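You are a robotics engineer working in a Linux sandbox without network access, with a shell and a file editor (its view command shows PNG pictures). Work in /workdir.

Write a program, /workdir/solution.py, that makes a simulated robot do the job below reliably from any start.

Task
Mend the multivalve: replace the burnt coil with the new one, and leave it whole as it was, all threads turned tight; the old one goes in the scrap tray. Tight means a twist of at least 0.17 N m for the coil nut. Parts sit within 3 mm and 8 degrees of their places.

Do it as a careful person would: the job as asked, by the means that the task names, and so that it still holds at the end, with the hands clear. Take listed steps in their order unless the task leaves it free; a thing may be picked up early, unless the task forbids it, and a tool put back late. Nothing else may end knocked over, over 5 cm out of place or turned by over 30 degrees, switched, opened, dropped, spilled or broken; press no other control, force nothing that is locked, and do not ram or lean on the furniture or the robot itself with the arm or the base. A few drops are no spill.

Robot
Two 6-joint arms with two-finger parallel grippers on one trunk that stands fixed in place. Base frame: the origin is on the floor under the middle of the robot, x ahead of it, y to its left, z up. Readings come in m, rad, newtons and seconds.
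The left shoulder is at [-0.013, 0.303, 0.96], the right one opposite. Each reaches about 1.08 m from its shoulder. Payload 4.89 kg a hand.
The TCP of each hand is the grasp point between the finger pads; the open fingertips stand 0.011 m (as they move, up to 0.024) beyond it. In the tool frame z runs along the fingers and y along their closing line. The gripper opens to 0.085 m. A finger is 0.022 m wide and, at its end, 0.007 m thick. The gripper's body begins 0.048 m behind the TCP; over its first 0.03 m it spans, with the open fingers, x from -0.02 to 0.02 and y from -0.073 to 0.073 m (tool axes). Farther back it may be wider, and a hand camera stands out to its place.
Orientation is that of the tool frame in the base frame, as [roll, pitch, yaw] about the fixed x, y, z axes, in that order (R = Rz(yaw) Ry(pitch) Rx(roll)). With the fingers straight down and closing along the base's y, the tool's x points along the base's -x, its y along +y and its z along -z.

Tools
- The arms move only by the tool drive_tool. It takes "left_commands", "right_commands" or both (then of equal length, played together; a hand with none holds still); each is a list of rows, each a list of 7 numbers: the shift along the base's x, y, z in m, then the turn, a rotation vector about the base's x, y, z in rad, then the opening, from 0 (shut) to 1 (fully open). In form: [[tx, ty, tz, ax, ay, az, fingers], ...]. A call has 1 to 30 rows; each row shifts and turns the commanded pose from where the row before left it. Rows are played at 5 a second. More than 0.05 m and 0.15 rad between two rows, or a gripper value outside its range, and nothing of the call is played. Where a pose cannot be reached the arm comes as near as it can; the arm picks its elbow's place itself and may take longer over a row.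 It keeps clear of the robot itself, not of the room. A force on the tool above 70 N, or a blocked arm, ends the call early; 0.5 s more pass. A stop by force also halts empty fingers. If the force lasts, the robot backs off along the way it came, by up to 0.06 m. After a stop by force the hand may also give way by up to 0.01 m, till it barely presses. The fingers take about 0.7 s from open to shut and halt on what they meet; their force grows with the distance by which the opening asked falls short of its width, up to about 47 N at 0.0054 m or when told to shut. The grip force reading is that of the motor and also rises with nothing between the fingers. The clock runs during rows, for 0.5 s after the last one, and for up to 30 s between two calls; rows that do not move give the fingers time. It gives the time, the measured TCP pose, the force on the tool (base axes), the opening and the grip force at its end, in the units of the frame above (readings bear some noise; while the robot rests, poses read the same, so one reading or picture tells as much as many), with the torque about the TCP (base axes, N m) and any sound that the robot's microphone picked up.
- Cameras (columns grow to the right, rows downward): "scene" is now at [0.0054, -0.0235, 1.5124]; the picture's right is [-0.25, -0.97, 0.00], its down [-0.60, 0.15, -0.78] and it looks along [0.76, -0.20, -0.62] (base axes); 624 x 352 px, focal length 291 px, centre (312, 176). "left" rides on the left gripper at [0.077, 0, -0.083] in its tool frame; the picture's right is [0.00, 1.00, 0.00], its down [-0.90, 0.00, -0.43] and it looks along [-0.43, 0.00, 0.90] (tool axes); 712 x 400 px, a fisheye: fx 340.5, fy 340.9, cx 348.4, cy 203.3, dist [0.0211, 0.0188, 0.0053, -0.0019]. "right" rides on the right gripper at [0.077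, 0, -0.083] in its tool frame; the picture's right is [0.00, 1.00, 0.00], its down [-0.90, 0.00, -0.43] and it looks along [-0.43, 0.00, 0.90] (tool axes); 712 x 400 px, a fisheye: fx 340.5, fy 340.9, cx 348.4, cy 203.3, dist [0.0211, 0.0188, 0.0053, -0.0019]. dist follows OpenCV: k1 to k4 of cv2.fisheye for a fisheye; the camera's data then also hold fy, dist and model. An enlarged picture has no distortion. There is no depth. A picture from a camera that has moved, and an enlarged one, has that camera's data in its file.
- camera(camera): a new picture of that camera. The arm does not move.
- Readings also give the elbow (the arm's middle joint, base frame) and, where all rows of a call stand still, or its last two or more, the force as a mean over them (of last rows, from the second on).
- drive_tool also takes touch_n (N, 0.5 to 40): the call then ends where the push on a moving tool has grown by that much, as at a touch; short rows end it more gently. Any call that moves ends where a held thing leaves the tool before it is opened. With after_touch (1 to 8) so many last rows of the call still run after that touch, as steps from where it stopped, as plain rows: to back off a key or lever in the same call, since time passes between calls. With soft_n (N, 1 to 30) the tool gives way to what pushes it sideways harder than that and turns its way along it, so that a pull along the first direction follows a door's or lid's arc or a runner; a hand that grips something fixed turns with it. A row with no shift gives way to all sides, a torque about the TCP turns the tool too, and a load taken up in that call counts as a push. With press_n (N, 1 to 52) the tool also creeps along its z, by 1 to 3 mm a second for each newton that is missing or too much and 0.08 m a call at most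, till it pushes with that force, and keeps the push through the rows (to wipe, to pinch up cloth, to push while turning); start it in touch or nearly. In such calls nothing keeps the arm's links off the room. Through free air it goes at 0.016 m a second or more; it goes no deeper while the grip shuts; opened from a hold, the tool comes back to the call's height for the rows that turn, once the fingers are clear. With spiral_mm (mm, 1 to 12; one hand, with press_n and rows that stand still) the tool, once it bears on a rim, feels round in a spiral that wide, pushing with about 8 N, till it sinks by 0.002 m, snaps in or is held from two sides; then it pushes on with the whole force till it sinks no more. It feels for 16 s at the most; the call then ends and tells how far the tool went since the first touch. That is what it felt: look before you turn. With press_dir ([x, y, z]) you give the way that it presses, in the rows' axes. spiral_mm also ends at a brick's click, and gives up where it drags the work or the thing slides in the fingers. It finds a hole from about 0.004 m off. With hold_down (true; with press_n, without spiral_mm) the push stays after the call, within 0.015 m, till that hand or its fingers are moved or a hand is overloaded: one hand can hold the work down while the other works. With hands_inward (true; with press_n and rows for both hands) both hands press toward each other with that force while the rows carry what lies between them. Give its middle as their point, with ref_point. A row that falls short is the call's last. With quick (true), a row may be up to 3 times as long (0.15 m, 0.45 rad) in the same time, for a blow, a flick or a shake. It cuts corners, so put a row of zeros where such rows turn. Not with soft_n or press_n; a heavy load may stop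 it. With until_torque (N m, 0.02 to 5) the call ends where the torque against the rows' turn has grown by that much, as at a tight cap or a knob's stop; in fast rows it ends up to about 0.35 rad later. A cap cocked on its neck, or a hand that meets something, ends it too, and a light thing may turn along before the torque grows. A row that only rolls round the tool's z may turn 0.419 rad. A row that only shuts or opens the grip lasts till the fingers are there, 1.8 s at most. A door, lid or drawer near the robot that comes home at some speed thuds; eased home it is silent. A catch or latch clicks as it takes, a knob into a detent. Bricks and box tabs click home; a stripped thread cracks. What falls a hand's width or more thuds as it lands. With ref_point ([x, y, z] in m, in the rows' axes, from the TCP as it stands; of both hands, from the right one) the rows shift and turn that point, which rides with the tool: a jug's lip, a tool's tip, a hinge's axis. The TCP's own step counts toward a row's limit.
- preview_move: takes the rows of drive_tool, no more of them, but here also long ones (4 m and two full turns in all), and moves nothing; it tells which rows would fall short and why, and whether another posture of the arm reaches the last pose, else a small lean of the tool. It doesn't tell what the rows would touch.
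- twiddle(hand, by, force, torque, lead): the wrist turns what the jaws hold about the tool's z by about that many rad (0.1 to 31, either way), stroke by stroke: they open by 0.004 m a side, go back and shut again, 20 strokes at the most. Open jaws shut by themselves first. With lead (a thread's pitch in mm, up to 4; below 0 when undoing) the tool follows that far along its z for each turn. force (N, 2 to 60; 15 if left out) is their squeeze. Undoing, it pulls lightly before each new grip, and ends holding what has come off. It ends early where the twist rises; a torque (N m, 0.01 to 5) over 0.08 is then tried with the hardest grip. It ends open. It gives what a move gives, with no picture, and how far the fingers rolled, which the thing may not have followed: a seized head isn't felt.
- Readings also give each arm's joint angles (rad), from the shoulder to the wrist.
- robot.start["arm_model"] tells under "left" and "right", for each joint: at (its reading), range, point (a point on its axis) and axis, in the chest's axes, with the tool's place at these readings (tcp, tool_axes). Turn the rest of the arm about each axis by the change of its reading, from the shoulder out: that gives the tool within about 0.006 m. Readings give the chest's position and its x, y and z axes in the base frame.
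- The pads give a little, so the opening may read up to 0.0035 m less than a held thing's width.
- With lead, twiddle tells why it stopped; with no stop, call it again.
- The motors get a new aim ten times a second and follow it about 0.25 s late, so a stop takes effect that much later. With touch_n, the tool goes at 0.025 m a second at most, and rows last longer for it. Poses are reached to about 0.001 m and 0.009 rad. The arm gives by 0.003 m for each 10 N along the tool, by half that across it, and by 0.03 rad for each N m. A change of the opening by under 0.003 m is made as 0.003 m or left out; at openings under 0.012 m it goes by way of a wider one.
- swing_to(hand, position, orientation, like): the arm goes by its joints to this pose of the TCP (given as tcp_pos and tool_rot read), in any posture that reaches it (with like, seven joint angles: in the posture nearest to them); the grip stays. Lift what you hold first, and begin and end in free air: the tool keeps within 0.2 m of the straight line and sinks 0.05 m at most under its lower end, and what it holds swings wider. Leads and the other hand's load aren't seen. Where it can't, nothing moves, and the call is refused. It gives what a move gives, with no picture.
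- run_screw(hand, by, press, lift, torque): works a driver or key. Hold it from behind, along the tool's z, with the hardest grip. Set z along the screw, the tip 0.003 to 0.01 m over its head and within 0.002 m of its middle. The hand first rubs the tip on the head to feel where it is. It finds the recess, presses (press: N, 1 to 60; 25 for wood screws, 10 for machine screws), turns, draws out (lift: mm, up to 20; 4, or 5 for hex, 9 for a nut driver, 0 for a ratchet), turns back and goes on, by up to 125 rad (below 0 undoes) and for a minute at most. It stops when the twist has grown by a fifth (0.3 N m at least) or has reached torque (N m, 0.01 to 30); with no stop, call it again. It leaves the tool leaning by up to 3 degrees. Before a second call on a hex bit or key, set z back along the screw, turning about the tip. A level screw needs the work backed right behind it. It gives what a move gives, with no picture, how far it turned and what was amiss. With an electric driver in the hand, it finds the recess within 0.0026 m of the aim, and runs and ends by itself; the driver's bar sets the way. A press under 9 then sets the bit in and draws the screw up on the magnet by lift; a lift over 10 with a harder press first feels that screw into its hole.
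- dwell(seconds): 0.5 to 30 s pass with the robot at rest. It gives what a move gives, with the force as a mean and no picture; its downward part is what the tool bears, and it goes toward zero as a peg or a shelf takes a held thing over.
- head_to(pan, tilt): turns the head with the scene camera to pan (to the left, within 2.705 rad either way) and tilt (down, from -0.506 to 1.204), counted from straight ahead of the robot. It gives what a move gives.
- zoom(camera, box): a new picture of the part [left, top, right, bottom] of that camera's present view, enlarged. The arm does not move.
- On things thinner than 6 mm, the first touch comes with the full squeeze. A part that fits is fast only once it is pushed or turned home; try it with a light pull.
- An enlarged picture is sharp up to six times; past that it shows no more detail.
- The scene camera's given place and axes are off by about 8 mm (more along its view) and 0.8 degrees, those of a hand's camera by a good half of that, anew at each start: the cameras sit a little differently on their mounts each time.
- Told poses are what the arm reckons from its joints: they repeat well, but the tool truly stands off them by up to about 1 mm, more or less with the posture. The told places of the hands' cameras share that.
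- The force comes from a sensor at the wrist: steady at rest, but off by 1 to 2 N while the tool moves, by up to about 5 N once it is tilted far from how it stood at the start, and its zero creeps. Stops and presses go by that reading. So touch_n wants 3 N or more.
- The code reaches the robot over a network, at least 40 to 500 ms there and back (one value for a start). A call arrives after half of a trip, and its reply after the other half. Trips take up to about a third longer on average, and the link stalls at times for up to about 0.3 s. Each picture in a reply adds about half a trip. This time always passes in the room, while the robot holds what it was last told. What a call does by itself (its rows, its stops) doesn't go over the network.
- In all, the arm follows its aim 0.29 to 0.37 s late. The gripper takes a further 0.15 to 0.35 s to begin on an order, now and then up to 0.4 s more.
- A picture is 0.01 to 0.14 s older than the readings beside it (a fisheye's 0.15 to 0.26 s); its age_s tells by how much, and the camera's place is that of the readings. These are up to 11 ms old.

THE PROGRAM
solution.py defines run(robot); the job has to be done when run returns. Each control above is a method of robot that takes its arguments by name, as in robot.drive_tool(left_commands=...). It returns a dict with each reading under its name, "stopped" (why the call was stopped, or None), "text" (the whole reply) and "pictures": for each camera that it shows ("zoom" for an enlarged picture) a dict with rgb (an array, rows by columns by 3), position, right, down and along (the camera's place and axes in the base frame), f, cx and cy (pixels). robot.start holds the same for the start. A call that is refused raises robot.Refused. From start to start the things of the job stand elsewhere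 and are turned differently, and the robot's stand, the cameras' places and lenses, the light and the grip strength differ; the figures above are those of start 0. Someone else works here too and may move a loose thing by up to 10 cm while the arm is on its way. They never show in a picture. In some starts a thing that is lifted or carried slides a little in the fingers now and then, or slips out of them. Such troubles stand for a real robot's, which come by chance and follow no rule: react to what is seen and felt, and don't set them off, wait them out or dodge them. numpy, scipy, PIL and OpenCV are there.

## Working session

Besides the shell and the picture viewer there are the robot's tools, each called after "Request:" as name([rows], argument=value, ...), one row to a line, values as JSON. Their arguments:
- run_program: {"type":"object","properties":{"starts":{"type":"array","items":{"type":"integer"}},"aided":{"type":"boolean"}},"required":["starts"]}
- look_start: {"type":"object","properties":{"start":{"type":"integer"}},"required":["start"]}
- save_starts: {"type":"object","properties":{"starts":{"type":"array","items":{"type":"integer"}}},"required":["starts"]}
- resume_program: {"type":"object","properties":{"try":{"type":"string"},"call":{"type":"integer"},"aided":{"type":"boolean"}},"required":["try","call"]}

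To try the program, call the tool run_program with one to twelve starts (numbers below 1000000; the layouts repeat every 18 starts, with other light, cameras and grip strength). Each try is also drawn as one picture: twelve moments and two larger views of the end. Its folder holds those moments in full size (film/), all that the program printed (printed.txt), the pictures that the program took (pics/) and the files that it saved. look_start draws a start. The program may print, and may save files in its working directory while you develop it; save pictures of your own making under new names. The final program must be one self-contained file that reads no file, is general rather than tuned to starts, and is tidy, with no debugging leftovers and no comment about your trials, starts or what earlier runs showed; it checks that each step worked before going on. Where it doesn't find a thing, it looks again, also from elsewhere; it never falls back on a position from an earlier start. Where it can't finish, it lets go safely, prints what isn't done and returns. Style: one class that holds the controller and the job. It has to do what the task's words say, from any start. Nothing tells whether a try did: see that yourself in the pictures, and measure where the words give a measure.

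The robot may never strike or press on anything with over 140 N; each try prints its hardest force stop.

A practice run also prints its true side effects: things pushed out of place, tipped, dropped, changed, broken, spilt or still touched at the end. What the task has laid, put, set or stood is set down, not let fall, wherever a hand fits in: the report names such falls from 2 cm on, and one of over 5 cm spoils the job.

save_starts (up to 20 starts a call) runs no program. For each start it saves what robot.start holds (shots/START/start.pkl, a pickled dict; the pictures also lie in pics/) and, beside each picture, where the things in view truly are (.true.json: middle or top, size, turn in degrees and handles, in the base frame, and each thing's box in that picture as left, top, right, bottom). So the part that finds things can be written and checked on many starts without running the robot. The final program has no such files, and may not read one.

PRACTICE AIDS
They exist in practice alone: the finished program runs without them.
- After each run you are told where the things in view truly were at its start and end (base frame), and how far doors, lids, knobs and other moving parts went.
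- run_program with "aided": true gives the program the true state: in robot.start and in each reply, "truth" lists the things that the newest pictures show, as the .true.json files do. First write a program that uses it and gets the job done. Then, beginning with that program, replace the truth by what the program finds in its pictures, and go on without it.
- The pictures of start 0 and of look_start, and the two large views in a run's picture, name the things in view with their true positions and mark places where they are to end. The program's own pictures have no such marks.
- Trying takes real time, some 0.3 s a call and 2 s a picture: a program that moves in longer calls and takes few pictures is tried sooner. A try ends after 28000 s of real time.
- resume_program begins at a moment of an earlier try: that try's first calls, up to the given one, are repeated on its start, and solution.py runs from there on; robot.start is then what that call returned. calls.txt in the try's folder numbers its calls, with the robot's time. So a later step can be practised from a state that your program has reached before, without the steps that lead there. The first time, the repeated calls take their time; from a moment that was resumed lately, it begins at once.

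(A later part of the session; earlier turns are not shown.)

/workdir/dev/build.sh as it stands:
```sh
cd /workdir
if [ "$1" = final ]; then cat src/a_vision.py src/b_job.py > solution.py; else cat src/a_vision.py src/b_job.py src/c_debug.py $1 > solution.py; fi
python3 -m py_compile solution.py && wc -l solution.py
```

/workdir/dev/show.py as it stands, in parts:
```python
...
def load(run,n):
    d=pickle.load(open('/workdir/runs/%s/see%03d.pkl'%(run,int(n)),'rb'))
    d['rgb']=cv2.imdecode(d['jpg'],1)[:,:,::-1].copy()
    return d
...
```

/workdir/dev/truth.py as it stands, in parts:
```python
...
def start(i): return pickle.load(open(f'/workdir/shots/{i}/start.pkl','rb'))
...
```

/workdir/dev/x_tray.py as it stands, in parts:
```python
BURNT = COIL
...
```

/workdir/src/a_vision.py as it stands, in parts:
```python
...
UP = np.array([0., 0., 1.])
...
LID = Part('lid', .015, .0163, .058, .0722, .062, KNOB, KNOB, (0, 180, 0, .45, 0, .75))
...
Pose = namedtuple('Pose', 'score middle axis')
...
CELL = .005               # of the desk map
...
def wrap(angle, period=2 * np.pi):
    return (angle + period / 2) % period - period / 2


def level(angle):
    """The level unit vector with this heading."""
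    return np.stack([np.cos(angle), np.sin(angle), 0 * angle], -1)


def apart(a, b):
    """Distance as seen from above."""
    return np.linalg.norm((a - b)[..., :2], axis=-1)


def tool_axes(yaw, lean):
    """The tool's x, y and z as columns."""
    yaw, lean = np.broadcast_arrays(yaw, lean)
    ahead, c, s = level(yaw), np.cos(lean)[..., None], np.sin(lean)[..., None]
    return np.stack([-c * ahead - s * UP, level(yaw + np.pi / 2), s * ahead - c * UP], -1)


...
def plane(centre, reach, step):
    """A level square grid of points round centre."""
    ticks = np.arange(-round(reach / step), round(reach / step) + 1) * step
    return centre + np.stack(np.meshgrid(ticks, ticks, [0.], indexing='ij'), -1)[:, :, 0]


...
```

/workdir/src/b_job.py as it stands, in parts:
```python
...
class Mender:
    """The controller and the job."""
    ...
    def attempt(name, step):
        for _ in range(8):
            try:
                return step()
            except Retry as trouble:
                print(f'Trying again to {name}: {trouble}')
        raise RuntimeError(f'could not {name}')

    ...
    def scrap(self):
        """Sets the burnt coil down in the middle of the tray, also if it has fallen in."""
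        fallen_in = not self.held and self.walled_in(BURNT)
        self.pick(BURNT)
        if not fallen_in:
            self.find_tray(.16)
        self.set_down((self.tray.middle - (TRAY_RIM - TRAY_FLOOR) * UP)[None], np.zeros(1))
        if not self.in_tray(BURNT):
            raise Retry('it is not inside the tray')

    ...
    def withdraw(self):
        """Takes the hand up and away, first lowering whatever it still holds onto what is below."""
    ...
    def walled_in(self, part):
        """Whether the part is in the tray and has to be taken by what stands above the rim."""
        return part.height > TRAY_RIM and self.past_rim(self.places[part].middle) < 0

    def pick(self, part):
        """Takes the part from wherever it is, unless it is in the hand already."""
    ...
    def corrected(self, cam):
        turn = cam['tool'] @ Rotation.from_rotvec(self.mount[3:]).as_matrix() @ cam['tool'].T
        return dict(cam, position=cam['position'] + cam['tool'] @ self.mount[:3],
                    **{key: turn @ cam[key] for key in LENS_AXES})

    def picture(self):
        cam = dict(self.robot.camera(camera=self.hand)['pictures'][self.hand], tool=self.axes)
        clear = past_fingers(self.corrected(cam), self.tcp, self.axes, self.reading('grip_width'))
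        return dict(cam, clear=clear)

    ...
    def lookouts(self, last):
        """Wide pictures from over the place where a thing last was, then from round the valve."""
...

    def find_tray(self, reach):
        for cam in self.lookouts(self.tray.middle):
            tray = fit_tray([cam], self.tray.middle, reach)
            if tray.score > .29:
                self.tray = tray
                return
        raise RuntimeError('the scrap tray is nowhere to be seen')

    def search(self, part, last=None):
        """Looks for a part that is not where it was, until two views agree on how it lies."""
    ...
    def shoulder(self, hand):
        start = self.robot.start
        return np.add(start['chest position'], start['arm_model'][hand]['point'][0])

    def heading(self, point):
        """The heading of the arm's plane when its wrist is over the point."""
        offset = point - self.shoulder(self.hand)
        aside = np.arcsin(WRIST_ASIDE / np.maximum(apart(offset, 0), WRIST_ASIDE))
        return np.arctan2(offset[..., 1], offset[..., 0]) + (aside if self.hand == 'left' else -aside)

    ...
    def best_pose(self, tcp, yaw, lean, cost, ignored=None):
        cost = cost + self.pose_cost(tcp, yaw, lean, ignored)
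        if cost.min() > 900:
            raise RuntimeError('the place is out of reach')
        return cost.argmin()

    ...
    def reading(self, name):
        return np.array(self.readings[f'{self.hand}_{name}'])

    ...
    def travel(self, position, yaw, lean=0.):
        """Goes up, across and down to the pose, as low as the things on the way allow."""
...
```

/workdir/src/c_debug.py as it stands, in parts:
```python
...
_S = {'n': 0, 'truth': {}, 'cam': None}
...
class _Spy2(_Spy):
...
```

Request:
run_program(starts=[16,0,5,9], aided=true)

```text
start 16: the program ran to its end; ended at 509 s after 274 calls; force stops 0; side effects: none; picture: runs/045_start16/film.png
truly, at the start (base frame, m): coil middle [0.921, 0.105, 0.782], turned 49.0 degrees; sealing collar middle [0.83, 0.306, 0.87], turned -40.0 degrees; coil nut middle [0.83, 0.306, 0.882], turned 46.0 degrees; housing lid middle [0.843, 0.295, 0.87], turned -40.0 degrees; burnt coil middle [0.83, 0.306, 0.85], turned -40.0 degrees; scrap top [0.755, 0.486, 0.771], turned -37.0 degrees; next turn key middle [0.512, 0.494, 0.794], slid to -0.0 (shut 0.0, open 0.003); back turn key middle [0.477, 0.524, 0.794], slid to -0.0 (shut 0.0, open 0.003); turn call box middle [0.498, 0.506, 0.779], turned -40.0 degrees; duster middle [0.658, 0.347, 0.779], its own corners [[0.646, 0.412, 0.77], [0.637, 0.406, 0.776], [0.618, 0.406, 0.777], [0.643, 0.412, 0.788]], 29% lying open; bulb kit box middle [0.612, 0.658, 0.802], turned -35.0 degrees
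truly, at the end (base frame, m): coil middle [0.751, 0.49, 0.787], turned 17.0 degrees; sealing collar middle [0.83, 0.306, 0.87], turned -40.0 degrees; coil nut middle [0.83, 0.306, 0.882], turned 46.0 degrees; housing lid middle [0.843, 0.295, 0.87], turned -40.0 degrees; burnt coil middle [0.83, 0.306, 0.85], turned -40.0 degrees; scrap top [0.748, 0.487, 0.771], turned -36.0 degrees; scrap tray middle [0.748, 0.487, 0.78], turned -36.0 degrees; duster middle [0.658, 0.347, 0.779], its own corners [[0.646, 0.412, 0.77], [0.637, 0.406, 0.776], [0.618, 0.406, 0.777], [0.643, 0.412, 0.788]], 29% lying open; multivalve middle [0.843, 0.295, 0.824], turned -40.0 degrees; bulb kit box middle [0.612, 0.658, 0.802], turned -35.0 degrees; till cash key middle [0.712, 0.752, 0.82], slid to -0.0 (shut 0.0, open 0.003); next turn key middle [0.512, 0.494, 0.794], slid to -0.0 (shut 0.0, open 0.003); till total key middle [0.743, 0.789, 0.82], slid to -0.0 (shut 0.0, open 0.003); turn call box middle [0.498, 0.506, 0.779], turned -40.0 degrees; back turn key middle [0.477, 0.524, 0.794], slid to -0.0 (shut 0.0, open 0.003); leaflet middle [1.101, 0.549, 0.9], turned -43.0 degrees
truly, parts that move: next turn key slides from 0 (shut) to 3 (open) mm: -0 at the start, -0 to -0 on the way, -0 at the end; back turn key slides from 0 (shut) to 3 (open) mm: -0 at the start, -0 to -0 on the way, -0 at the end; till cash key slides from 0 (shut) to 3 (open) mm: -0 at the start, -0 to -0 on the way, -0 at the end; till total key slides from 0 (shut) to 3 (open) mm: -0 at the start, -0 to -0 on the way, -0 at the end; till void key slides from 0 (shut) to 3 (open) mm: -0 at the start, -0 to -0 on the way, -0 at the end
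dropped: rim -0.019 tilt 0 -> rim -0.042 tilt 0
dropped: rim -0.038 tilt 0 -> rim -0.044 tilt 0
dropped: rim -0.027 tilt 90 -> rim -0.044 tilt 90
Trying again to drop: the arm met something on its way down
dropped: rim -0.027 tilt 90 -> rim -0.043 tilt 90

start 0: the program ran to its end; ended at 625 s after 314 calls; force stops 0; side effects: none; picture: runs/045_start0/film.png
truly, at the start (base frame, m): coil middle [0.827, -0.485, 0.777], turned -51.0 degrees; housing lid middle [0.81, -0.322, 0.864], turned -87.0 degrees; burnt coil middle [0.809, -0.305, 0.845], turned -87.0 degrees; scrap top [0.89, -0.127, 0.766], turned -84.0 degrees
truly, at the end (base frame, m): coil middle [0.892, -0.13, 0.782], turned 34.0 degrees; sealing collar middle [0.809, -0.305, 0.865], turned -87.0 degrees; coil nut middle [0.809, -0.305, 0.875], turned -87.0 degrees; housing lid middle [0.81, -0.322, 0.864], turned -87.0 degrees; burnt coil middle [0.809, -0.305, 0.845], turned -87.0 degrees; scrap top [0.89, -0.127, 0.766], turned -84.0 degrees; duster middle [0.721, -0.152, 0.774], its own corners [[0.76, -0.098, 0.765], [0.75, -0.095, 0.771], [0.737, -0.082, 0.772], [0.758, -0.096, 0.783]], 29% lying open; scrap tray middle [0.89, -0.127, 0.775], turned -84.0 degrees; multivalve middle [0.81, -0.322, 0.819], turned -87.0 degrees; next turn key middle [0.729, 0.056, 0.789], slid to -0.0 (shut 0.0, open 0.003); turn call box middle [0.728, 0.074, 0.774], turned -87.0 degrees; bulb kit box middle [0.917, 0.095, 0.797], turned -82.0 degrees; back turn key middle [0.726, 0.102, 0.789], slid to -0.0 (shut 0.0, open 0.003); till cash key middle [1.054, 0.087, 0.815], slid to -0.0 (shut 0.0, open 0.003)
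truly, parts that move: next turn key slides from 0 (shut) to 3 (open) mm: -0 at the start, -0 to -0 on the way, -0 at the end; back turn key slides from 0 (shut) to 3 (open) mm: -0 at the start, -0 to -0 on the way, -0 at the end; till cash key slides from 0 (shut) to 3 (open) mm: -0 at the start, -0 to -0 on the way, -0 at the end; till total key slides from 0 (shut) to 3 (open) mm: -0 at the start, -0 to -0 on the way, -0 at the end
dropped: rim -0.025 tilt 0 -> rim -0.043 tilt 0
Trying again to drop: the arm met something on its way down
Trying again to drop: the arm met something on its way down
dropped: rim -0.024 tilt 0 -> rim -0.043 tilt 0
Trying again to drop: the arm met something on its way down
Trying again to drop: the arm met something on its way down
Trying again to drop: the arm met something on its way down
dropped: rim -0.023 tilt 0 -> rim -0.044 tilt 0
Trying again to drop: the arm met something on its way down
Trying again to drop: the arm met something on its way down
Trying again to drop: the arm met something on its way down
dropped: rim -0.027 tilt 90 -> rim -0.040 tilt 90

start 5: the program ran to its end; ended at 785 s after 368 calls; force stops 0; side effects: none; picture: runs/045_start5/film.png
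truly, at the start (base frame, m): coil middle [0.85, 0.163, 0.784], turned 40.0 degrees; sealing collar middle [0.753, 0.386, 0.872], turned -48.0 degrees; coil nut middle [0.753, 0.386, 0.884], turned 99.0 degrees; housing lid middle [0.765, 0.373, 0.871], turned -48.0 degrees; burnt coil middle [0.753, 0.386, 0.852], turned -48.0 degrees; scrap top [0.705, 0.575, 0.773], turned -45.0 degrees; next turn key middle [0.465, 0.617, 0.796], slid to -0.0 (shut 0.0, open 0.003); back turn key middle [0.434, 0.652, 0.796], slid to -0.0 (shut 0.0, open 0.003); turn call box middle [0.453, 0.631, 0.781], turned -48.0 degrees; duster middle [0.589, 0.45, 0.781], its own corners [[0.586, 0.516, 0.772], [0.576, 0.512, 0.778], [0.558, 0.515, 0.779], [0.582, 0.517, 0.79]], 29% lying open; bulb kit box middle [0.588, 0.765, 0.814], turned -135.0 degrees; scrap tray middle [0.705, 0.575, 0.782], turned -45.0 degrees
truly, at the end (base frame, m): coil middle [0.709, 0.583, 0.788], turned -112.0 degrees; sealing collar middle [0.753, 0.386, 0.872], turned -48.0 degrees; coil nut middle [0.753, 0.386, 0.884], turned 99.0 degrees; housing lid middle [0.765, 0.373, 0.871], turned -48.0 degrees; burnt coil middle [0.753, 0.386, 0.852], turned -48.0 degrees; scrap top [0.709, 0.583, 0.773], turned -47.0 degrees; scrap tray middle [0.709, 0.583, 0.782], turned -47.0 degrees; bulb kit box middle [0.588, 0.765, 0.814], turned -135.0 degrees; duster middle [0.589, 0.45, 0.781], its own corners [[0.586, 0.516, 0.772], [0.576, 0.512, 0.778], [0.558, 0.515, 0.779], [0.582, 0.517, 0.79]], 29% lying open; multivalve middle [0.765, 0.373, 0.826], turned -48.0 degrees; till cash key middle [0.7, 0.844, 0.822], slid to -0.0 (shut 0.0, open 0.003); leaflet middle [1.005, 0.682, 0.902], turned -47.0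 degrees; next turn key middle [0.465, 0.617, 0.796], slid to -0.0 (shut 0.0, open 0.003); till total key middle [0.735, 0.876, 0.822], slid to -0.0 (shut 0.0, open 0.003); turn call box middle [0.453, 0.631, 0.781], turned -48.0 degrees; back turn key middle [0.434, 0.652, 0.796], slid to -0.0 (shut 0.0, open 0.003)
truly, parts that move: next turn key slides from 0 (shut) to 3 (open) mm: -0 at the start, -0 to -0 on the way, -0 at the end; back turn key slides from 0 (shut) to 3 (open) mm: -0 at the start, -0 to -0 on the way, -0 at the end; till cash key slides from 0 (shut) to 3 (open) mm: -0 at the start, -0 to -0 on the way, -0 at the end; till total key slides from 0 (shut) to 3 (open) mm: -0 at the start, -0 to -0 on the way, -0 at the end; till void key slides from 0 (shut) to 3 (open) mm: -0 at the start, -0 to -0 on the way, -0 at the end
dropped: rim -0.018 tilt 0 -> rim -0.042 tilt 0
dropped: rim -0.027 tilt 90 -> rim -0.042 tilt 90
Trying again to drop: the new coil slipped out of the fingers
Trying again to drop: the new coil slipped out of the fingers
dropped: rim -0.023 tilt 90 -> rim -0.044 tilt 90
dropped: rim -0.019 tilt 90 -> rim -0.043 tilt 90

start 9: the program ran to its end; ended at 551 s after 297 calls; force stops 0; side effects: none; picture: runs/045_start9/film.png
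truly, at the start (base frame, m): coil middle [0.959, 0.087, 0.767], turned 68.0 degrees; coil nut middle [0.884, 0.235, 0.865], turned -46.0 degrees; housing lid middle [0.896, 0.223, 0.854], turned -46.0 degrees; burnt coil middle [0.884, 0.235, 0.835], turned -46.0 degrees; scrap top [0.829, 0.422, 0.756], turned -43.0 degrees; next turn key middle [0.588, 0.457, 0.779], slid to -0.0 (shut 0.0, open 0.003); back turn key middle [0.556, 0.49, 0.779], slid to -0.0 (shut 0.0, open 0.003); turn call box middle [0.575, 0.47, 0.764], turned -46.0 degrees; bulb kit box middle [0.705, 0.609, 0.797], turned 48.0 degrees; oil filter box middle [0.608, 0.695, 0.802], turned -52.0 degrees; coin middle [0.448, 0.591, 0.757], turned -136.0 degrees; coin middle [0.461, 0.617, 0.757], turned -136.0 degrees; coin middle [0.419, 0.597, 0.757], turned -136.0 degrees; coin dish middle [0.437, 0.614, 0.761], turned -136.0 degrees; duster middle [0.717, 0.294, 0.764], its own corners [[0.712, 0.36, 0.755], [0.702, 0.355, 0.761], [0.684, 0.357, 0.762], [0.709, 0.36, 0.773]], 29% lying open; scrap tray middle [0.829, 0.422, 0.765], turned -43.0 degrees
truly, at the end (base frame, m): coil middle [0.82, 0.417, 0.772], turned -170.0 degrees; sealing collar middle [0.884, 0.235, 0.855], turned -46.0 degrees; coil nut middle [0.884, 0.235, 0.865], turned -46.0 degrees; housing lid middle [0.896, 0.223, 0.854], turned -46.0 degrees; burnt coil middle [0.884, 0.235, 0.835], turned -46.0 degrees; scrap top [0.819, 0.417, 0.756], turned -39.0 degrees; scrap tray middle [0.819, 0.417, 0.765], turned -39.0 degrees; duster middle [0.717, 0.294, 0.764], its own corners [[0.712, 0.36, 0.755], [0.702, 0.355, 0.761], [0.684, 0.357, 0.762], [0.709, 0.36, 0.773]], 29% lying open; bulb kit box middle [0.705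, 0.609, 0.797], turned 48.0 degrees; multivalve middle [0.896, 0.223, 0.809], turned -46.0 degrees; till cash key middle [0.814, 0.691, 0.805], slid to -0.0 (shut 0.0, open 0.003); next turn key middle [0.588, 0.457, 0.779], slid to -0.0 (shut 0.0, open 0.003); turn call box middle [0.575, 0.47, 0.764], turned -46.0 degrees; till total key middle [0.849, 0.725, 0.805], slid to -0.0 (shut 0.0, open 0.003); back turn key middle [0.556, 0.49, 0.779], slid to -0.0 (shut 0.0, open 0.003); till void key middle [0.884, 0.758, 0.805], slid to -0.0 (shut 0.0, open 0.003)
truly, parts that move: next turn key slides from 0 (shut) to 3 (open) mm: -0 at the start, -0 to -0 on the way, -0 at the end; back turn key slides from 0 (shut) to 3 (open) mm: -0 at the start, -0 to -0 on the way, -0 at the end; till cash key slides from 0 (shut) to 3 (open) mm: -0 at the start, -0 to -0 on the way, -0 at the end; till total key slides from 0 (shut) to 3 (open) mm: -0 at the start, -0 to -0 on the way, -0 at the end; till void key slides from 0 (shut) to 3 (open) mm: -0 at the start, -0 to -0 on the way, -0 at the end
dropped: rim -0.030 tilt 0 -> rim -0.044 tilt 0
Trying again to drop: the arm met something on its way down
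Trying again to drop: the arm met something on its way down
Trying again to drop: the arm met something on its way down
dropped: rim -0.027 tilt 90 -> rim -0.043 tilt 90
dropped: rim -0.015 tilt 90 -> rim -0.043 tilt 90
Trying again to drop: the arm met something on its way down
dropped: rim -0.028 tilt 90 -> rim -0.043 tilt 90
```

```bash
cd /workdir && cat > dev/x_124.py <<'EOF'
def run(robot):
    m = Mender(_Spy2(robot))
    cam = robot.camera(camera='left'); r = robot.dwell(seconds=.5)
    arm = pickle.load(open('/workdir/shots/16/start.pkl', 'rb'))['arm_model'] if False else None
    robot.start.update(r); robot.start['pictures'] = cam['pictures']
    m.readings = r
    m.shoulder = lambda hand: np.array([SHX, SHY, SHZ])
    m.opening = m.reading('grip_width') / .085
    m.valve, m.post = np.array([.843, .296, .767]), np.array([.83, .306, .767])
    m.grid = plane(m.valve, .6, CELL); m.heights = np.zeros(m.grid.shape[:2], np.float32); m.off_desk = m.heights > 1
    m.tray = Pose(1, np.array([.755, .486, .792]), level(np.radians(-37)))
    m.places = {LID: Pose(1, np.array([.903, .445, .839]), UP), BURNT: Pose(1, m.tray.middle + .15 * UP, UP)}
    old = m.sight
    def sight(part, *a, **k):
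        p = old(part, *a, **k)
        t = _S['truth'].get('burnt coil')
        return p._replace(middle=np.array(t['centre'])) if p and t and np.linalg.norm(p.middle - t['centre']) < .02 else p
    m.sight = sight
    m.search(BURNT)
    m.attempt('scrap', m.scrap)
    m.withdraw()
EOF
python3 - <<'EOF'
import pickle,glob,numpy as np
s=pickle.load(open(sorted(glob.glob('/workdir/shots/*/start.pkl'))[0],'rb'))
p=np.add(s['chest position'],s['arm_model']['left']['point'][0])
t=open('/workdir/dev/x_124.py').read().replace('SHX, SHY, SHZ','%.4f, %.4f, %.4f'%tuple(p)); open('/workdir/dev/x_124.py','w').write(t)
EOF
sh dev/build.sh dev/x_124.py
```

```text
1361 solution.py
```

Request:
resume_program(try="033_start124", call=194, aided=true)

```text
start 124: the program ran to its end; ended at 447 s after 46 calls; force stops 0; side effects: mv burnt was dropped, not set down; picture: runs/046_start124/film.png
truly, at the start (base frame, m): coil middle [0.921, 0.106, 0.782], turned 49.0 degrees; housing lid middle [0.843, 0.296, 0.87], turned -40.0 degrees; burnt coil middle [0.83, 0.306, 0.85], turned -40.0 degrees; scrap top [0.755, 0.486, 0.771], turned -37.0 degrees; back turn key middle [0.476, 0.524, 0.794], slid to -0.0 (shut 0.0, open 0.003); next turn key middle [0.512, 0.494, 0.794], slid to -0.0 (shut 0.0, open 0.003); turn call box middle [0.498, 0.506, 0.779], turned -40.0 degrees; oil filter box middle [0.506, 0.734, 0.817], turned -46.0 degrees; bulb kit box middle [0.612, 0.658, 0.802], turned -35.0 degrees; coin middle [0.358, 0.613, 0.773], turned -130.0 degrees; coin middle [0.369, 0.64, 0.773], turned -130.0 degrees; coin dish middle [0.345, 0.634, 0.777], turned -130.0 degrees; coin middle [0.328, 0.615, 0.773], turned -130.0 degrees; duster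 middle [0.658, 0.347, 0.779], its own corners [[0.646, 0.412, 0.77], [0.637, 0.406, 0.776], [0.618, 0.406, 0.777], [0.642, 0.412, 0.788]], 29% lying open; till cash key middle [0.712, 0.752, 0.82], slid to -0.0 (shut 0.0, open 0.003)
truly, at the end (base frame, m): coil middle [0.921, 0.106, 0.782], turned 49.0 degrees; sealing collar middle [0.739, 0.221, 0.772], turned -46.0 degrees; coil nut middle [0.768, 0.175, 0.773], turned -122.0 degrees; housing lid middle [0.903, 0.445, 0.807], turned -30.0 degrees; burnt coil middle [0.743, 0.49, 0.787], turned -163.0 degrees; scrap top [0.74, 0.487, 0.771], turned -39.0 degrees; scrap tray middle [0.74, 0.487, 0.78], turned -39.0 degrees; duster middle [0.658, 0.347, 0.779], its own corners [[0.646, 0.412, 0.77], [0.637, 0.406, 0.776], [0.618, 0.406, 0.777], [0.642, 0.412, 0.788]], 29% lying open; bulb kit box middle [0.612, 0.658, 0.802], turned -35.0 degrees; multivalve middle [0.843, 0.296, 0.824], turned -40.0 degrees; till cash key middle [0.712, 0.752, 0.82], slid to -0.0 (shut 0.0, open 0.003); next turn key middle [0.512, 0.494, 0.794], slid to -0.0 (shut 0.0, open 0.003); turn call box middle [0.498, 0.506, 0.779], turned -40.0 degrees; till total key middle [0.742, 0.789, 0.82], slid to -0.0 (shut 0.0, open 0.003); back turn key middle [0.476, 0.524, 0.794], slid to -0.0 (shut 0.0, open 0.003); leaflet middle [1.101, 0.549, 0.9], turned -43.0 degrees
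truly, parts that move: back turn key slides from 0 (shut) to 3 (open) mm: -0 at the start, -0 to -0 on the way, -0 at the end; next turn key slides from 0 (shut) to 3 (open) mm: -0 at the start, -0 to -0 on the way, -0 at the end; till cash key slides from 0 (shut) to 3 (open) mm: -0 at the start, -0 to -0 on the way, -0 at the end; till total key slides from 0 (shut) to 3 (open) mm: -0 at the start, -0 to -0 on the way, -0 at the end; till void key slides from 0 (shut) to 3 (open) mm: -0 at the start, -0 to -0 on the way, -0 at the end
```

```bash
cd /workdir && sed -n '/^SCRAP/,$p' runs/046_start124/log.txt | cut -c1-170; grep -n -A12 'left the tool' runs/025_start49/log.txt | sed -n 14,30p | cut -c1-170; ls runs/025_start49 | grep -v pkl; cat runs/025_start49/printed.txt
```

```text
SCRAP  t=399
PLAN_GRASP burnt coil t=399
  yaw-heading 0.40 lean 0.00
      401.7 n8 [-53.7 -5.5 0.0] at [710.8 482.4 967.1] [0.704 0.008] F [0.5 0.2 0.5] Mz -0.01 w 43.7 g 0 
      406.9 n22 [0.2 0.6 -109.3] at [711.0 482.3 857.4] [0.704 0.008] F [0.2 0.0 0.6] Mz 0.01 w 43.7 g 0 {'touch_n': 8}
      408.0 n2 [0.0 0.7 0.4] at [710.6 483.4 857.4] [0.704 0.002] F [0.3 -0.3 0.6] Mz -0.01 w 43.7 g 0 
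      409.2 n2 [0.4 -0.4 0.4] at [710.8 483.2 858.4] [0.712 -0.007] F [0.3 0.1 0.2] Mz -0.01 w 43.7 g 0 
      410.7 n2 [0.0 0.0 0.0] at [710.9 483.2 858.4] [0.712 -0.007] F [0.4 0.2 0.2] Mz -0.01 w 48.3 g 0 
    see#9 burnt coil 0.45 [711.3 485.5 784.3] d [0.3 2.5 -2.7] ax [0.653 -0.757 -0.010] ERR [0.3 2.5 -2.7] tilt 90 yaw -140.0 0.8s
GRASP burnt coil t=411
      413.3 n2 [0.0 0.0 0.0] at [710.9 483.2 858.4] [0.712 -0.007] F [0.2 0.1 0.4] Mz -0.02 w 42.4 g 0 
      416.3 n11 [0.1 -0.2 -40.6] at [710.9 483.5 817.1] [0.712 -0.007] F [0.2 0.2 0.9] Mz 0.01 w 42.4 g 0 {'touch_n': 5}
      417.4 n2 [0.1 -0.5 0.7] at [711.2 482.5 818.2] [0.712 0.000] F [0.3 0.1 0.5] Mz -0.01 w 42.4 g 0 
      418.5 n2 [-0.2 0.5 -0.4] at [710.9 483.1 817.0] [0.704 0.000] F [0.1 0.2 0.5] Mz -0.02 w 42.4 g 0 
      420.3 n2 [0.0 0.0 0.0] at [710.9 483.1 817.1] [0.704 0.000] F [0.4 0.2 0.5] Mz -0.02 w 30.0 g 45 
      422.5 n7 [0.0 0.0 25.0] at [710.7 483.0 842.7] [0.704 0.000] F [0.6 0.3 -0.6] Mz -0.03 w 30.0 g 44 
      423.7 n2 [0.0 0.0 17.4] at [710.7 483.1 860.0] [0.704 -0.000] F [0.1 0.6 -1.0] Mz -0.03 w 30.0 g 44 
      425.9 n7 [32.3 6.9 0.1] at [743.8 490.0 860.2] [0.295 0.000] F [-0.2 0.3 -0.8] Mz 0.00 w 30.0 g 45 
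      427.0 n2 [-0.8 -0.0 -0.1] at [742.6 489.9 859.8] [0.306 -0.000] F [0.5 0.2 -0.9] Mz -0.01 w 30.0 g 44 
    see#10 burnt coil 0.48 [743.8 490.8 827.2] d [1.2 0.9 -2.5] ax [0.300 -0.954 0.003] ERR [0.8 1.8 -1.8] tilt 90 yaw -162.0 0.7s
      429.1 n2 [0.0 1.0 -7.0] at [742.4 490.9 853.1] [0.295 -0.000] F [0.6 -0.1 0.0] Mz 0.00 w 30.0 g 45 
LOWER  t=429
      431.1 n6 [0.0 0.0 -29.0] at [742.8 491.0 824.0] [0.295 -0.000] F [0.5 0.3 0.2] Mz -0.01 w 30.0 g 45 {'touch_n': 5}
      STOP stopped in row 8 (left hand): the force on the too 
      434.5 n9 [-0.4 -0.1 -12.9] at [742.8 490.9 817.2] [0.295 -0.000] F [-0.1 0.3 0.7] Mz -0.01 w 30.0 g 45 {'touch_n': 4}
  short -0.9
RELEASE  t=434
      436.1 n2 [0.0 0.0 0.0] at [742.8 490.9 817.1] [0.295 -0.000] F [0.0 0.2 0.8] Mz -0.02 w 42.4 g 0 
      438.2 n7 [0.0 0.0 40.0] at [742.7 490.7 857.2] [0.295 0.000] F [0.6 0.2 -0.2] Mz -0.02 w 42.4 g 0 
    see#11 burnt coil 0.48 [744.2 491.6 784.7] d [1.0 1.6 -1.7] ax [0.296 -0.955 -0.002] ERR [1.2 1.6 -2.3] tilt 90 yaw -163.0 0.7s
      441.1 n6 [0.0 0.0 109.8] at [742.5 490.9 966.9] [0.295 0.000] F [0.0 0.0 0.2] Mz -0.02 w 42.4 g 0 
      442.3 n2 [10.1 2.0 0.1] at [752.7 492.7 966.5] [0.295 -0.000] F [0.1 0.2 0.4] Mz -0.01 w 42.4 g 0 
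    wide#12
    tray 0.38 [743.0 492.0 792.0] ERR [3.0 5.0]
    see#13 burnt coil 0.52 [745.1 491.4 784.7] d [2.1 1.4 -2.3] ax [0.292 -0.956 0.003] ERR [2.1 1.4 -2.3] tilt 90 yaw -163.0 0.8s
WITHDRAW  t=442
      445.5 n5 [0.0 0.0 30.0] at [752.5 492.5 997.0] [0.295 -0.000] F [0.3 0.0 0.1] Mz -0.02 w 42.4 g 0 
      447.2 n5 [0.0 0.0 83.0] at [752.6 492.8 1079.9] [0.295 -0.000] F [0.4 0.0 0.5] Mz -0.03 w 42.4 g 0 
--
262:      STOP stopped in row 9 (right hand): the held thing left the tool; the commanded pose is now the measured one ['heard: thud']
263-      455.7 n2 [0.0 0.0 0.0] at [831.0 -162.1 945.1] [0.156 0.206] F [-0.6 -0.4 0.8] Mz 0.01 w 43.5 g 0 
264-SEARCH burnt coil t=456
265-      457.2 n3 [0.0 0.0 39.0] at [831.0 -162.2 984.0] [0.154 0.206] F [-0.5 0.1 0.4] Mz -0.01 w 43.5 g 0 
266-      458.9 n4 [13.9 2.3 0.1] at [844.7 -160.3 983.9] [0.156 0.000] F [-0.7 -0.1 0.5] Mz 0.00 w 43.5 g 0 
267-    wide#50
268-    see#51 burnt coil 0.13 [595.8 229.4 767.1] d [-1.3 -9.1 0.5] ax [0.347 0.571 0.743] ERR [-361.2 457.4 0.1] tilt 90 yaw 161.0 0.5s
269-    see#52 burnt coil 0.10 [1155.9 -557.9 769.2] d [6.9 3.6 2.6] ax [0.560 -0.547 0.622] ERR [198.9 -329.9 2.2] tilt 90 yaw 161.0 0.5s
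270-    see#53 burnt coil 0.10 [785.8 -350.9 795.2] d [10.7 -11.1 -21.0] ax [-0.290 0.286 0.913] ERR [-171.2 -122.9 28.2] tilt 90 yaw 161.0 0.7s
271-    see#54 burnt coil 0.07 [951.7 -553.2 754.3] d [8.6 -19.7 -12.3] ax [0.868 0.041 0.494] ERR [-5.3 -325.2 -12.7] tilt 90 yaw 161.0 0.5s
272-    see#55 burnt coil 0.14 [773.2 -311.0 856.0] d [-8.6 20.4 16.2] ax [0.294 0.478 0.828] ERR [-183.8 -83.0 89.0] tilt 90 yaw 161.0 0.8s
273-    see#56 burnt coil 0.22 [923.5 64.1 739.3] d [8.5 17.5 -27.3] ax [-0.125 0.830 0.544] ERR [-33.5 292.1 -27.7] tilt 90 yaw 161.0 0.7s
274-    see#57 burnt coil 0.19 [824.6 -369.6 772.5] d [1.5 -0.2 5.9] ax [-0.221 0.570 0.792] ERR [-132.4 -141.6 5.5] tilt 90 yaw 161.0 0.8s
--
516:      STOP stopped in row 15 (right hand): the held thing left the tool; the commanded pose is now the measured one 
517-      863.7 n2 [0.0 0.0 0.0] at [935.9 -375.9 836.4] [1.495 -0.456] F [-0.7 0.3 0.4] Mz 0.04 w 34.8 g 0 
calls.txt
film
film.png
log.txt
pics
printed.txt
solution.py
Trying again to take the nut off: the nut slipped out of the fingers
Trying again to put the burnt coil in the scrap tray: the burnt coil slipped out of the fingers
Trying again to start the nut on its thread: it has tilted in the fingers
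Trying again to start the nut on its thread: the nut slipped out of the fingers
Trying again to press the lid on: the lid slipped out of the fingers
The multivalve is mended.
```

```bash
cd /workdir && python3 - <<'EOF'
p='src/b_job.py'; s=open(p).read()
def rep(a,b):
    global s
    assert s.count(a)==1,(s.count(a),a); s=s.replace(a,b)
rep('''        """Sets the burnt coil down in the middle of the tray, also if it has fallen in."""
        fallen_in = not self.held and self.walled_in(BURNT)
        self.pick(BURNT)
        if not fallen_in:
            self.find_tray(.16)
''','''        self.pick(BURNT)
        self.find_tray(.16)
''')
rep('''    def find_tray(self, reach):
        for cam in self.lookouts(self.tray.middle):
''','''    def tray_views(self):
        """Wide pictures of the tray; the first from low beside it, if a load could fall on it."""
        if self.held:
            sides = np.arange(24) * np.pi / 12
            spots = self.tray.middle + .095 * level(sides) + (.022 + self.held.hang) * UP
            yaw = self.heading(spots) + wrap(sides + np.pi / 2 - self.heading(spots), np.pi)
            tcp = spots - tool_axes(yaw, 0) @ self.load.middle
            best = self.best_pose(tcp, yaw, 0., 30 * apart(tcp, self.tcp))
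            self.travel(tcp[best], yaw[best])
            yield self.corrected(self.picture())
        yield from self.lookouts(self.tray.middle)

    def find_tray(self, reach):
        for cam in self.tray_views():
''')
open(p,'w').write(s)
EOF
cat > dev/x_stop.py <<'EOF'
def _stop(self, part):
    raise RuntimeError('end of test')
Mender.fit = _stop
Mender.note_label = lambda self: None
EOF
sh dev/build.sh dev/x_stop.py
```

```text
1353 solution.py
```

Request:
run_program(starts=[16,0,5,9,13,2], aided=true)

```text
start 16: the program ran to its end; ended at 323 s after 182 calls; force stops 0; side effects: none; picture: runs/047_start16/film.png
truly, at the start (base frame, m): coil middle [0.921, 0.105, 0.782], turned 49.0 degrees; sealing collar middle [0.83, 0.306, 0.87], turned -40.0 degrees; coil nut middle [0.83, 0.306, 0.882], turned 46.0 degrees; housing lid middle [0.843, 0.295, 0.87], turned -40.0 degrees; burnt coil middle [0.83, 0.306, 0.85], turned -40.0 degrees; scrap top [0.755, 0.486, 0.771], turned -37.0 degrees; next turn key middle [0.512, 0.494, 0.794], slid to -0.0 (shut 0.0, open 0.003); back turn key middle [0.477, 0.524, 0.794], slid to -0.0 (shut 0.0, open 0.003); turn call box middle [0.498, 0.506, 0.779], turned -40.0 degrees; duster middle [0.658, 0.347, 0.779], its own corners [[0.646, 0.412, 0.77], [0.637, 0.406, 0.776], [0.618, 0.406, 0.777], [0.643, 0.412, 0.788]], 29% lying open; bulb kit box middle [0.612, 0.658, 0.802], turned -35.0 degrees
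truly, at the end (base frame, m): coil middle [0.921, 0.105, 0.782], turned 49.0 degrees; sealing collar middle [0.783, 0.16, 0.772], turned -51.0 degrees; coil nut middle [0.738, 0.206, 0.773], turned -120.0 degrees; housing lid middle [0.903, 0.446, 0.807], turned -29.0 degrees; burnt coil middle [0.755, 0.483, 0.786], turned -24.0 degrees; scrap top [0.755, 0.486, 0.771], turned -37.0 degrees; scrap tray middle [0.755, 0.486, 0.78], turned -37.0 degrees; duster middle [0.658, 0.347, 0.779], its own corners [[0.646, 0.412, 0.77], [0.637, 0.406, 0.776], [0.618, 0.406, 0.777], [0.643, 0.412, 0.788]], 29% lying open; multivalve middle [0.843, 0.295, 0.824], turned -40.0 degrees; bulb kit box middle [0.612, 0.658, 0.802], turned -35.0 degrees; till cash key middle [0.712, 0.752, 0.82], slid to -0.0 (shut 0.0, open 0.003); next turn key middle [0.512, 0.494, 0.794], slid to -0.0 (shut 0.0, open 0.003); till total key middle [0.743, 0.789, 0.82], slid to -0.0 (shut 0.0, open 0.003); turn call box middle [0.498, 0.506, 0.779], turned -40.0 degrees; back turn key middle [0.477, 0.524, 0.794], slid to -0.0 (shut 0.0, open 0.003); leaflet middle [1.101, 0.549, 0.9], turned -43.0 degrees
truly, parts that move: next turn key slides from 0 (shut) to 3 (open) mm: -0 at the start, -0 to -0 on the way, -0 at the end; back turn key slides from 0 (shut) to 3 (open) mm: -0 at the start, -0 to -0 on the way, -0 at the end; till cash key slides from 0 (shut) to 3 (open) mm: -0 at the start, -0 to -0 on the way, -0 at the end; till total key slides from 0 (shut) to 3 (open) mm: -0 at the start, -0 to -0 on the way, -0 at the end; till void key slides from 0 (shut) to 3 (open) mm: -0 at the start, -0 to -0 on the way, -0 at the end
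Stopped: end of test. Not done: fit the new coil; turn the new coil the same way; fit the collar; start the nut on its thread; tighten the nut; press the lid on; see that the burnt coil is still in the tray

start 0: the program ran to its end; ended at 354 s after 198 calls; force stops 0; side effects: none; picture: runs/047_start0/film.png
truly, at the start (base frame, m): coil middle [0.827, -0.485, 0.777], turned -51.0 degrees; housing lid middle [0.81, -0.322, 0.864], turned -87.0 degrees; burnt coil middle [0.809, -0.305, 0.845], turned -87.0 degrees; scrap top [0.89, -0.127, 0.766], turned -84.0 degrees
truly, at the end (base frame, m): coil middle [0.827, -0.485, 0.777], turned -51.0 degrees; sealing collar middle [0.944, -0.352, 0.767], turned -89.0 degrees; coil nut middle [0.945, -0.277, 0.768], turned -22.0 degrees; housing lid middle [0.825, -0.007, 0.802], turned -64.0 degrees; burnt coil middle [0.889, -0.13, 0.781], turned -75.0 degrees; scrap top [0.89, -0.127, 0.766], turned -84.0 degrees; scrap tray middle [0.89, -0.127, 0.775], turned -84.0 degrees; duster middle [0.721, -0.152, 0.774], its own corners [[0.76, -0.098, 0.765], [0.75, -0.095, 0.771], [0.737, -0.082, 0.772], [0.758, -0.096, 0.783]], 29% lying open; multivalve middle [0.81, -0.322, 0.819], turned -87.0 degrees; next turn key middle [0.729, 0.056, 0.789], slid to -0.0 (shut 0.0, open 0.003); bulb kit box middle [0.917, 0.095, 0.797], turned -82.0 degrees; turn call box middle [0.728, 0.074, 0.774], turned -87.0 degrees; back turn key middle [0.726, 0.102, 0.789], slid to -0.0 (shut 0.0, open 0.003); till cash key middle [1.054, 0.087, 0.815], slid to -0.0 (shut 0.0, open 0.003); leaflet middle [1.172, -0.306, 0.895], turned -88.0 degrees; till total key middle [1.102, 0.089, 0.815],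 slid to -0.0 (shut 0.0, open 0.003)
truly, parts that move: next turn key slides from 0 (shut) to 3 (open) mm: -0 at the start, -0 to -0 on the way, -0 at the end; back turn key slides from 0 (shut) to 3 (open) mm: -0 at the start, -0 to -0 on the way, -0 at the end; till cash key slides from 0 (shut) to 3 (open) mm: -0 at the start, -0 to -0 on the way, -0 at the end; till total key slides from 0 (shut) to 3 (open) mm: -0 at the start, -0 to -0 on the way, -0 at the end; till void key slides from 0 (shut) to 3 (open) mm: -0 at the start, -0 to -0 on the way, -0 at the end
Stopped: end of test. Not done: fit the new coil; turn the new coil the same way; fit the collar; start the nut on its thread; tighten the nut; press the lid on; see that the burnt coil is still in the tray

start 5: the program ran to its end; ended at 359 s after 175 calls; force stops 0; side effects: none; picture: runs/047_start5/film.png
truly, at the start (base frame, m): coil middle [0.85, 0.163, 0.784], turned 40.0 degrees; sealing collar middle [0.753, 0.386, 0.872], turned -48.0 degrees; coil nut middle [0.753, 0.386, 0.884], turned 99.0 degrees; housing lid middle [0.765, 0.373, 0.871], turned -48.0 degrees; burnt coil middle [0.753, 0.386, 0.852], turned -48.0 degrees; scrap top [0.705, 0.575, 0.773], turned -45.0 degrees; next turn key middle [0.465, 0.617, 0.796], slid to -0.0 (shut 0.0, open 0.003); back turn key middle [0.434, 0.652, 0.796], slid to -0.0 (shut 0.0, open 0.003); turn call box middle [0.453, 0.631, 0.781], turned -48.0 degrees; duster middle [0.589, 0.45, 0.781], its own corners [[0.586, 0.516, 0.772], [0.576, 0.512, 0.778], [0.558, 0.515, 0.779], [0.582, 0.517, 0.79]], 29% lying open; bulb kit box middle [0.588, 0.765, 0.814], turned -135.0 degrees; scrap tray middle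 [0.705, 0.575, 0.782], turned -45.0 degrees
truly, at the end (base frame, m): coil middle [0.85, 0.163, 0.784], turned 40.0 degrees; sealing collar middle [0.915, 0.314, 0.774], turned -67.0 degrees; coil nut middle [0.824, 0.509, 0.775], turned -51.0 degrees; housing lid middle [0.93, 0.463, 0.809], turned -44.0 degrees; burnt coil middle [0.705, 0.571, 0.788], turned -32.0 degrees; scrap top [0.705, 0.575, 0.773], turned -45.0 degrees; scrap tray middle [0.705, 0.575, 0.782], turned -45.0 degrees; duster middle [0.589, 0.45, 0.781], its own corners [[0.586, 0.516, 0.772], [0.576, 0.512, 0.778], [0.558, 0.515, 0.779], [0.582, 0.517, 0.79]], 29% lying open; multivalve middle [0.765, 0.373, 0.826], turned -48.0 degrees; bulb kit box middle [0.588, 0.765, 0.814], turned -135.0 degrees; till cash key middle [0.7, 0.844, 0.822], slid to -0.0 (shut 0.0, open 0.003); next turn key middle [0.465, 0.617, 0.796], slid to -0.0 (shut 0.0, open 0.003); leaflet middle [1.005, 0.682, 0.902], turned -47.0 degrees; till total key middle [0.735, 0.876, 0.822], slid to -0.0 (shut 0.0, open 0.003); turn call box middle [0.453, 0.631, 0.781], turned -48.0 degrees; back turn key middle [0.434, 0.652, 0.796], slid to -0.0 (shut 0.0, open 0.003)
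truly, parts that move: next turn key slides from 0 (shut) to 3 (open) mm: -0 at the start, -0 to -0 on the way, -0 at the end; back turn key slides from 0 (shut) to 3 (open) mm: -0 at the start, -0 to -0 on the way, -0 at the end; till cash key slides from 0 (shut) to 3 (open) mm: -0 at the start, -0 to -0 on the way, -0 at the end; till total key slides from 0 (shut) to 3 (open) mm: -0 at the start, -0 to -0 on the way, -0 at the end; till void key slides from 0 (shut) to 3 (open) mm: -0 at the start, -0 to -0 on the way, -0 at the end
Stopped: end of test. Not done: fit the new coil; turn the new coil the same way; fit the collar; start the nut on its thread; tighten the nut; press the lid on; see that the burnt coil is still in the tray

start 9: the program ran to its end; ended at 349 s after 203 calls; force stops 0; side effects: none; picture: runs/047_start9/film.png
truly, at the start (base frame, m): coil middle [0.959, 0.087, 0.767], turned 68.0 degrees; coil nut middle [0.884, 0.235, 0.865], turned -46.0 degrees; housing lid middle [0.896, 0.223, 0.854], turned -46.0 degrees; burnt coil middle [0.884, 0.235, 0.835], turned -46.0 degrees; scrap top [0.829, 0.422, 0.756], turned -43.0 degrees; next turn key middle [0.588, 0.457, 0.779], slid to -0.0 (shut 0.0, open 0.003); back turn key middle [0.556, 0.49, 0.779], slid to -0.0 (shut 0.0, open 0.003); turn call box middle [0.575, 0.47, 0.764], turned -46.0 degrees; bulb kit box middle [0.705, 0.609, 0.797], turned 48.0 degrees; oil filter box middle [0.608, 0.695, 0.802], turned -52.0 degrees; coin middle [0.448, 0.591, 0.757], turned -136.0 degrees; coin middle [0.461, 0.617, 0.757], turned -136.0 degrees; coin middle [0.419, 0.597, 0.757], turned -136.0 degrees; coin dish middle [0.437, 0.614, 0.761], turned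 -136.0 degrees; duster middle [0.717, 0.294, 0.764], its own corners [[0.712, 0.36, 0.755], [0.702, 0.355, 0.761], [0.684, 0.357, 0.762], [0.709, 0.36, 0.773]], 29% lying open; scrap tray middle [0.829, 0.422, 0.765], turned -43.0 degrees
truly, at the end (base frame, m): coil middle [0.959, 0.087, 0.767], turned 68.0 degrees; sealing collar middle [0.82, 0.103, 0.757], turned -56.0 degrees; coil nut middle [0.775, 0.148, 0.758], turned 1.0 degrees; housing lid middle [0.956, 0.372, 0.792], turned 33.0 degrees; burnt coil middle [0.83, 0.421, 0.771], turned -32.0 degrees; scrap top [0.829, 0.422, 0.756], turned -43.0 degrees; scrap tray middle [0.829, 0.422, 0.765], turned -43.0 degrees; duster middle [0.717, 0.294, 0.764], its own corners [[0.712, 0.36, 0.755], [0.702, 0.355, 0.761], [0.684, 0.357, 0.762], [0.709, 0.36, 0.773]], 29% lying open; multivalve middle [0.896, 0.223, 0.809], turned -46.0 degrees; bulb kit box middle [0.705, 0.609, 0.797], turned 48.0 degrees; till cash key middle [0.814, 0.691, 0.805], slid to -0.0 (shut 0.0, open 0.003); next turn key middle [0.588, 0.457, 0.779], slid to -0.0 (shut 0.0, open 0.003); till total key middle [0.849, 0.725, 0.805], slid to -0.0 (shut 0.0, open 0.003); turn call box middle [0.575, 0.47, 0.764], turned -46.0 degrees; back turn key middle [0.556, 0.49, 0.779], slid to -0.0 (shut 0.0, open 0.003); till void key middle [0.884, 0.758, 0.805], slid to -0.0 (shut 0.0, open 0.003)
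truly, parts that move: next turn key slides from 0 (shut) to 3 (open) mm: -0 at the start, -0 to -0 on the way, -0 at the end; back turn key slides from 0 (shut) to 3 (open) mm: -0 at the start, -0 to -0 on the way, -0 at the end; till cash key slides from 0 (shut) to 3 (open) mm: -0 at the start, -0 to -0 on the way, -0 at the end; till total key slides from 0 (shut) to 3 (open) mm: -0 at the start, -0 to -0 on the way, -0 at the end; till void key slides from 0 (shut) to 3 (open) mm: -0 at the start, -0 to -0 on the way, -0 at the end
Stopped: end of test. Not done: fit the new coil; turn the new coil the same way; fit the collar; start the nut on its thread; tighten the nut; press the lid on; see that the burnt coil is still in the tray

start 13: the program ran to its end; ended at 325 s after 173 calls; force stops 0; side effects: none; picture: runs/047_start13/film.png
truly, at the start (base frame, m): coil middle [0.927, -0.363, 0.767], turned -161.0 degrees; sealing collar middle [0.8, -0.299, 0.855], turned -87.0 degrees; coil nut middle [0.8, -0.299, 0.867], turned 54.0 degrees; housing lid middle [0.801, -0.316, 0.854], turned -87.0 degrees; burnt coil middle [0.8, -0.299, 0.835], turned -87.0 degrees; scrap top [0.88, -0.121, 0.756], turned -84.0 degrees; next turn key middle [0.719, 0.062, 0.779], slid to -0.0 (shut 0.0, open 0.003); back turn key middle [0.716, 0.108, 0.779], slid to -0.0 (shut 0.0, open 0.003)
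truly, at the end (base frame, m): coil middle [0.927, -0.363, 0.767], turned -161.0 degrees; sealing collar middle [0.68, -0.391, 0.757], turned -95.0 degrees; coil nut middle [0.666, -0.271, 0.758], turned -96.0 degrees; housing lid middle [0.741, -0.511, 0.792], turned -103.0 degrees; burnt coil middle [0.878, -0.124, 0.771], turned -52.0 degrees; scrap top [0.88, -0.121, 0.756], turned -84.0 degrees; scrap tray middle [0.88, -0.121, 0.765], turned -84.0 degrees; duster middle [0.711, -0.146, 0.764], its own corners [[0.75, -0.092, 0.755], [0.74, -0.09, 0.761], [0.727, -0.076, 0.761], [0.748, -0.09, 0.773]], 29% lying open; multivalve middle [0.801, -0.316, 0.809], turned -87.0 degrees; bulb kit box middle [0.907, 0.101, 0.797], turned -174.0 degrees; next turn key middle [0.719, 0.062, 0.779], slid to -0.0 (shut 0.0, open 0.003); turn call box middle [0.718, 0.08, 0.764], turned -87.0 degrees; back turn key middle [0.716, 0.108, 0.779], slid to -0.0 (shut 0.0, open 0.003); till cash key middle [1.043, 0.093, 0.805], slid to -0.0 (shut 0.0, open 0.003); till total key middle [1.091, 0.095, 0.805], slid to -0.0 (shut 0.0, open 0.003); leaflet middle [1.186, -0.284, 0.885], turned -79.0 degrees
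truly, parts that move: next turn key slides from 0 (shut) to 3 (open) mm: -0 at the start, -0 to -0 on the way, -0 at the end; back turn key slides from 0 (shut) to 3 (open) mm: -0 at the start, -0 to -0 on the way, -0 at the end; till cash key slides from 0 (shut) to 3 (open) mm: -0 at the start, -0 to -0 on the way, -0 at the end; till total key slides from 0 (shut) to 3 (open) mm: -0 at the start, -0 to -0 on the way, -0 at the end; till void key slides from 0 (shut) to 3 (open) mm: -0 at the start, -0 to -0 on the way, -0 at the end
Stopped: end of test. Not done: fit the new coil; turn the new coil the same way; fit the collar; start the nut on its thread; tighten the nut; press the lid on; see that the burnt coil is still in the tray

start 2: the program ran to its end; ended at 411 s after 196 calls; force stops 0; side effects: none; picture: runs/047_start2/film.png
truly, at the start (base frame, m): coil middle [1.018, 0.132, 0.771], turned 167.0 degrees; sealing collar middle [0.864, 0.213, 0.858], turned -51.0 degrees; coil nut middle [0.864, 0.213, 0.869], turned -51.0 degrees; housing lid middle [0.874, 0.2, 0.858], turned -51.0 degrees; burnt coil middle [0.864, 0.213, 0.839], turned -51.0 degrees; scrap top [0.823, 0.404, 0.76], turned -48.0 degrees; next turn key middle [0.585, 0.457, 0.783], slid to -0.0 (shut 0.0, open 0.003); back turn key middle [0.556, 0.493, 0.783], slid to -0.0 (shut 0.0, open 0.003); turn call box middle [0.574, 0.471, 0.768], turned -51.0 degrees
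truly, at the end (base frame, m): coil middle [1.018, 0.132, 0.771], turned 167.0 degrees; sealing collar middle [0.814, 0.065, 0.76], turned -61.0 degrees; coil nut middle [0.739, 0.155, 0.762], turned -1.0 degrees; housing lid middle [0.95, 0.35, 0.796], turned -40.0 degrees; burnt coil middle [0.824, 0.402, 0.775], turned -37.0 degrees; scrap top [0.823, 0.404, 0.76], turned -48.0 degrees; scrap tray middle [0.823, 0.404, 0.768], turned -48.0 degrees; multivalve middle [0.874, 0.2, 0.813], turned -51.0 degrees; duster middle [0.702, 0.285, 0.767], its own corners [[0.702, 0.351, 0.759], [0.692, 0.347, 0.764], [0.674, 0.351, 0.765], [0.698, 0.352, 0.777]], 29% lying open; bulb kit box middle [0.714, 0.6, 0.791], turned -46.0 degrees; till cash key middle [0.829, 0.674, 0.809], slid to -0.0 (shut 0.0, open 0.003); next turn key middle [0.585, 0.457, 0.783], slid to -0.0 (shut 0.0, open 0.003); till total key middle [0.866, 0.704, 0.809], slid to -0.0 (shut 0.0, open 0.003); turn call box middle [0.574, 0.471, 0.768], turned -51.0 degrees; back turn key middle [0.556, 0.493, 0.783], slid to -0.0 (shut 0.0, open 0.003); leaflet middle [1.188, 0.398, 0.888], turned -54.0 degrees
truly, parts that move: next turn key slides from 0 (shut) to 3 (open) mm: -0 at the start, -0 to -0 on the way, -0 at the end; back turn key slides from 0 (shut) to 3 (open) mm: -0 at the start, -0 to -0 on the way, -0 at the end; till cash key slides from 0 (shut) to 3 (open) mm: -0 at the start, -0 to -0 on the way, -0 at the end; till total key slides from 0 (shut) to 3 (open) mm: -0 at the start, -0 to -0 on the way, -0 at the end; till void key slides from 0 (shut) to 3 (open) mm: -0 at the start, -0 to -0 on the way, -0 at the end
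Stopped: end of test. Not done: fit the new coil; turn the new coil the same way; fit the collar; start the nut on its thread; tighten the nut; press the lid on; see that the burnt coil is still in the tray
```

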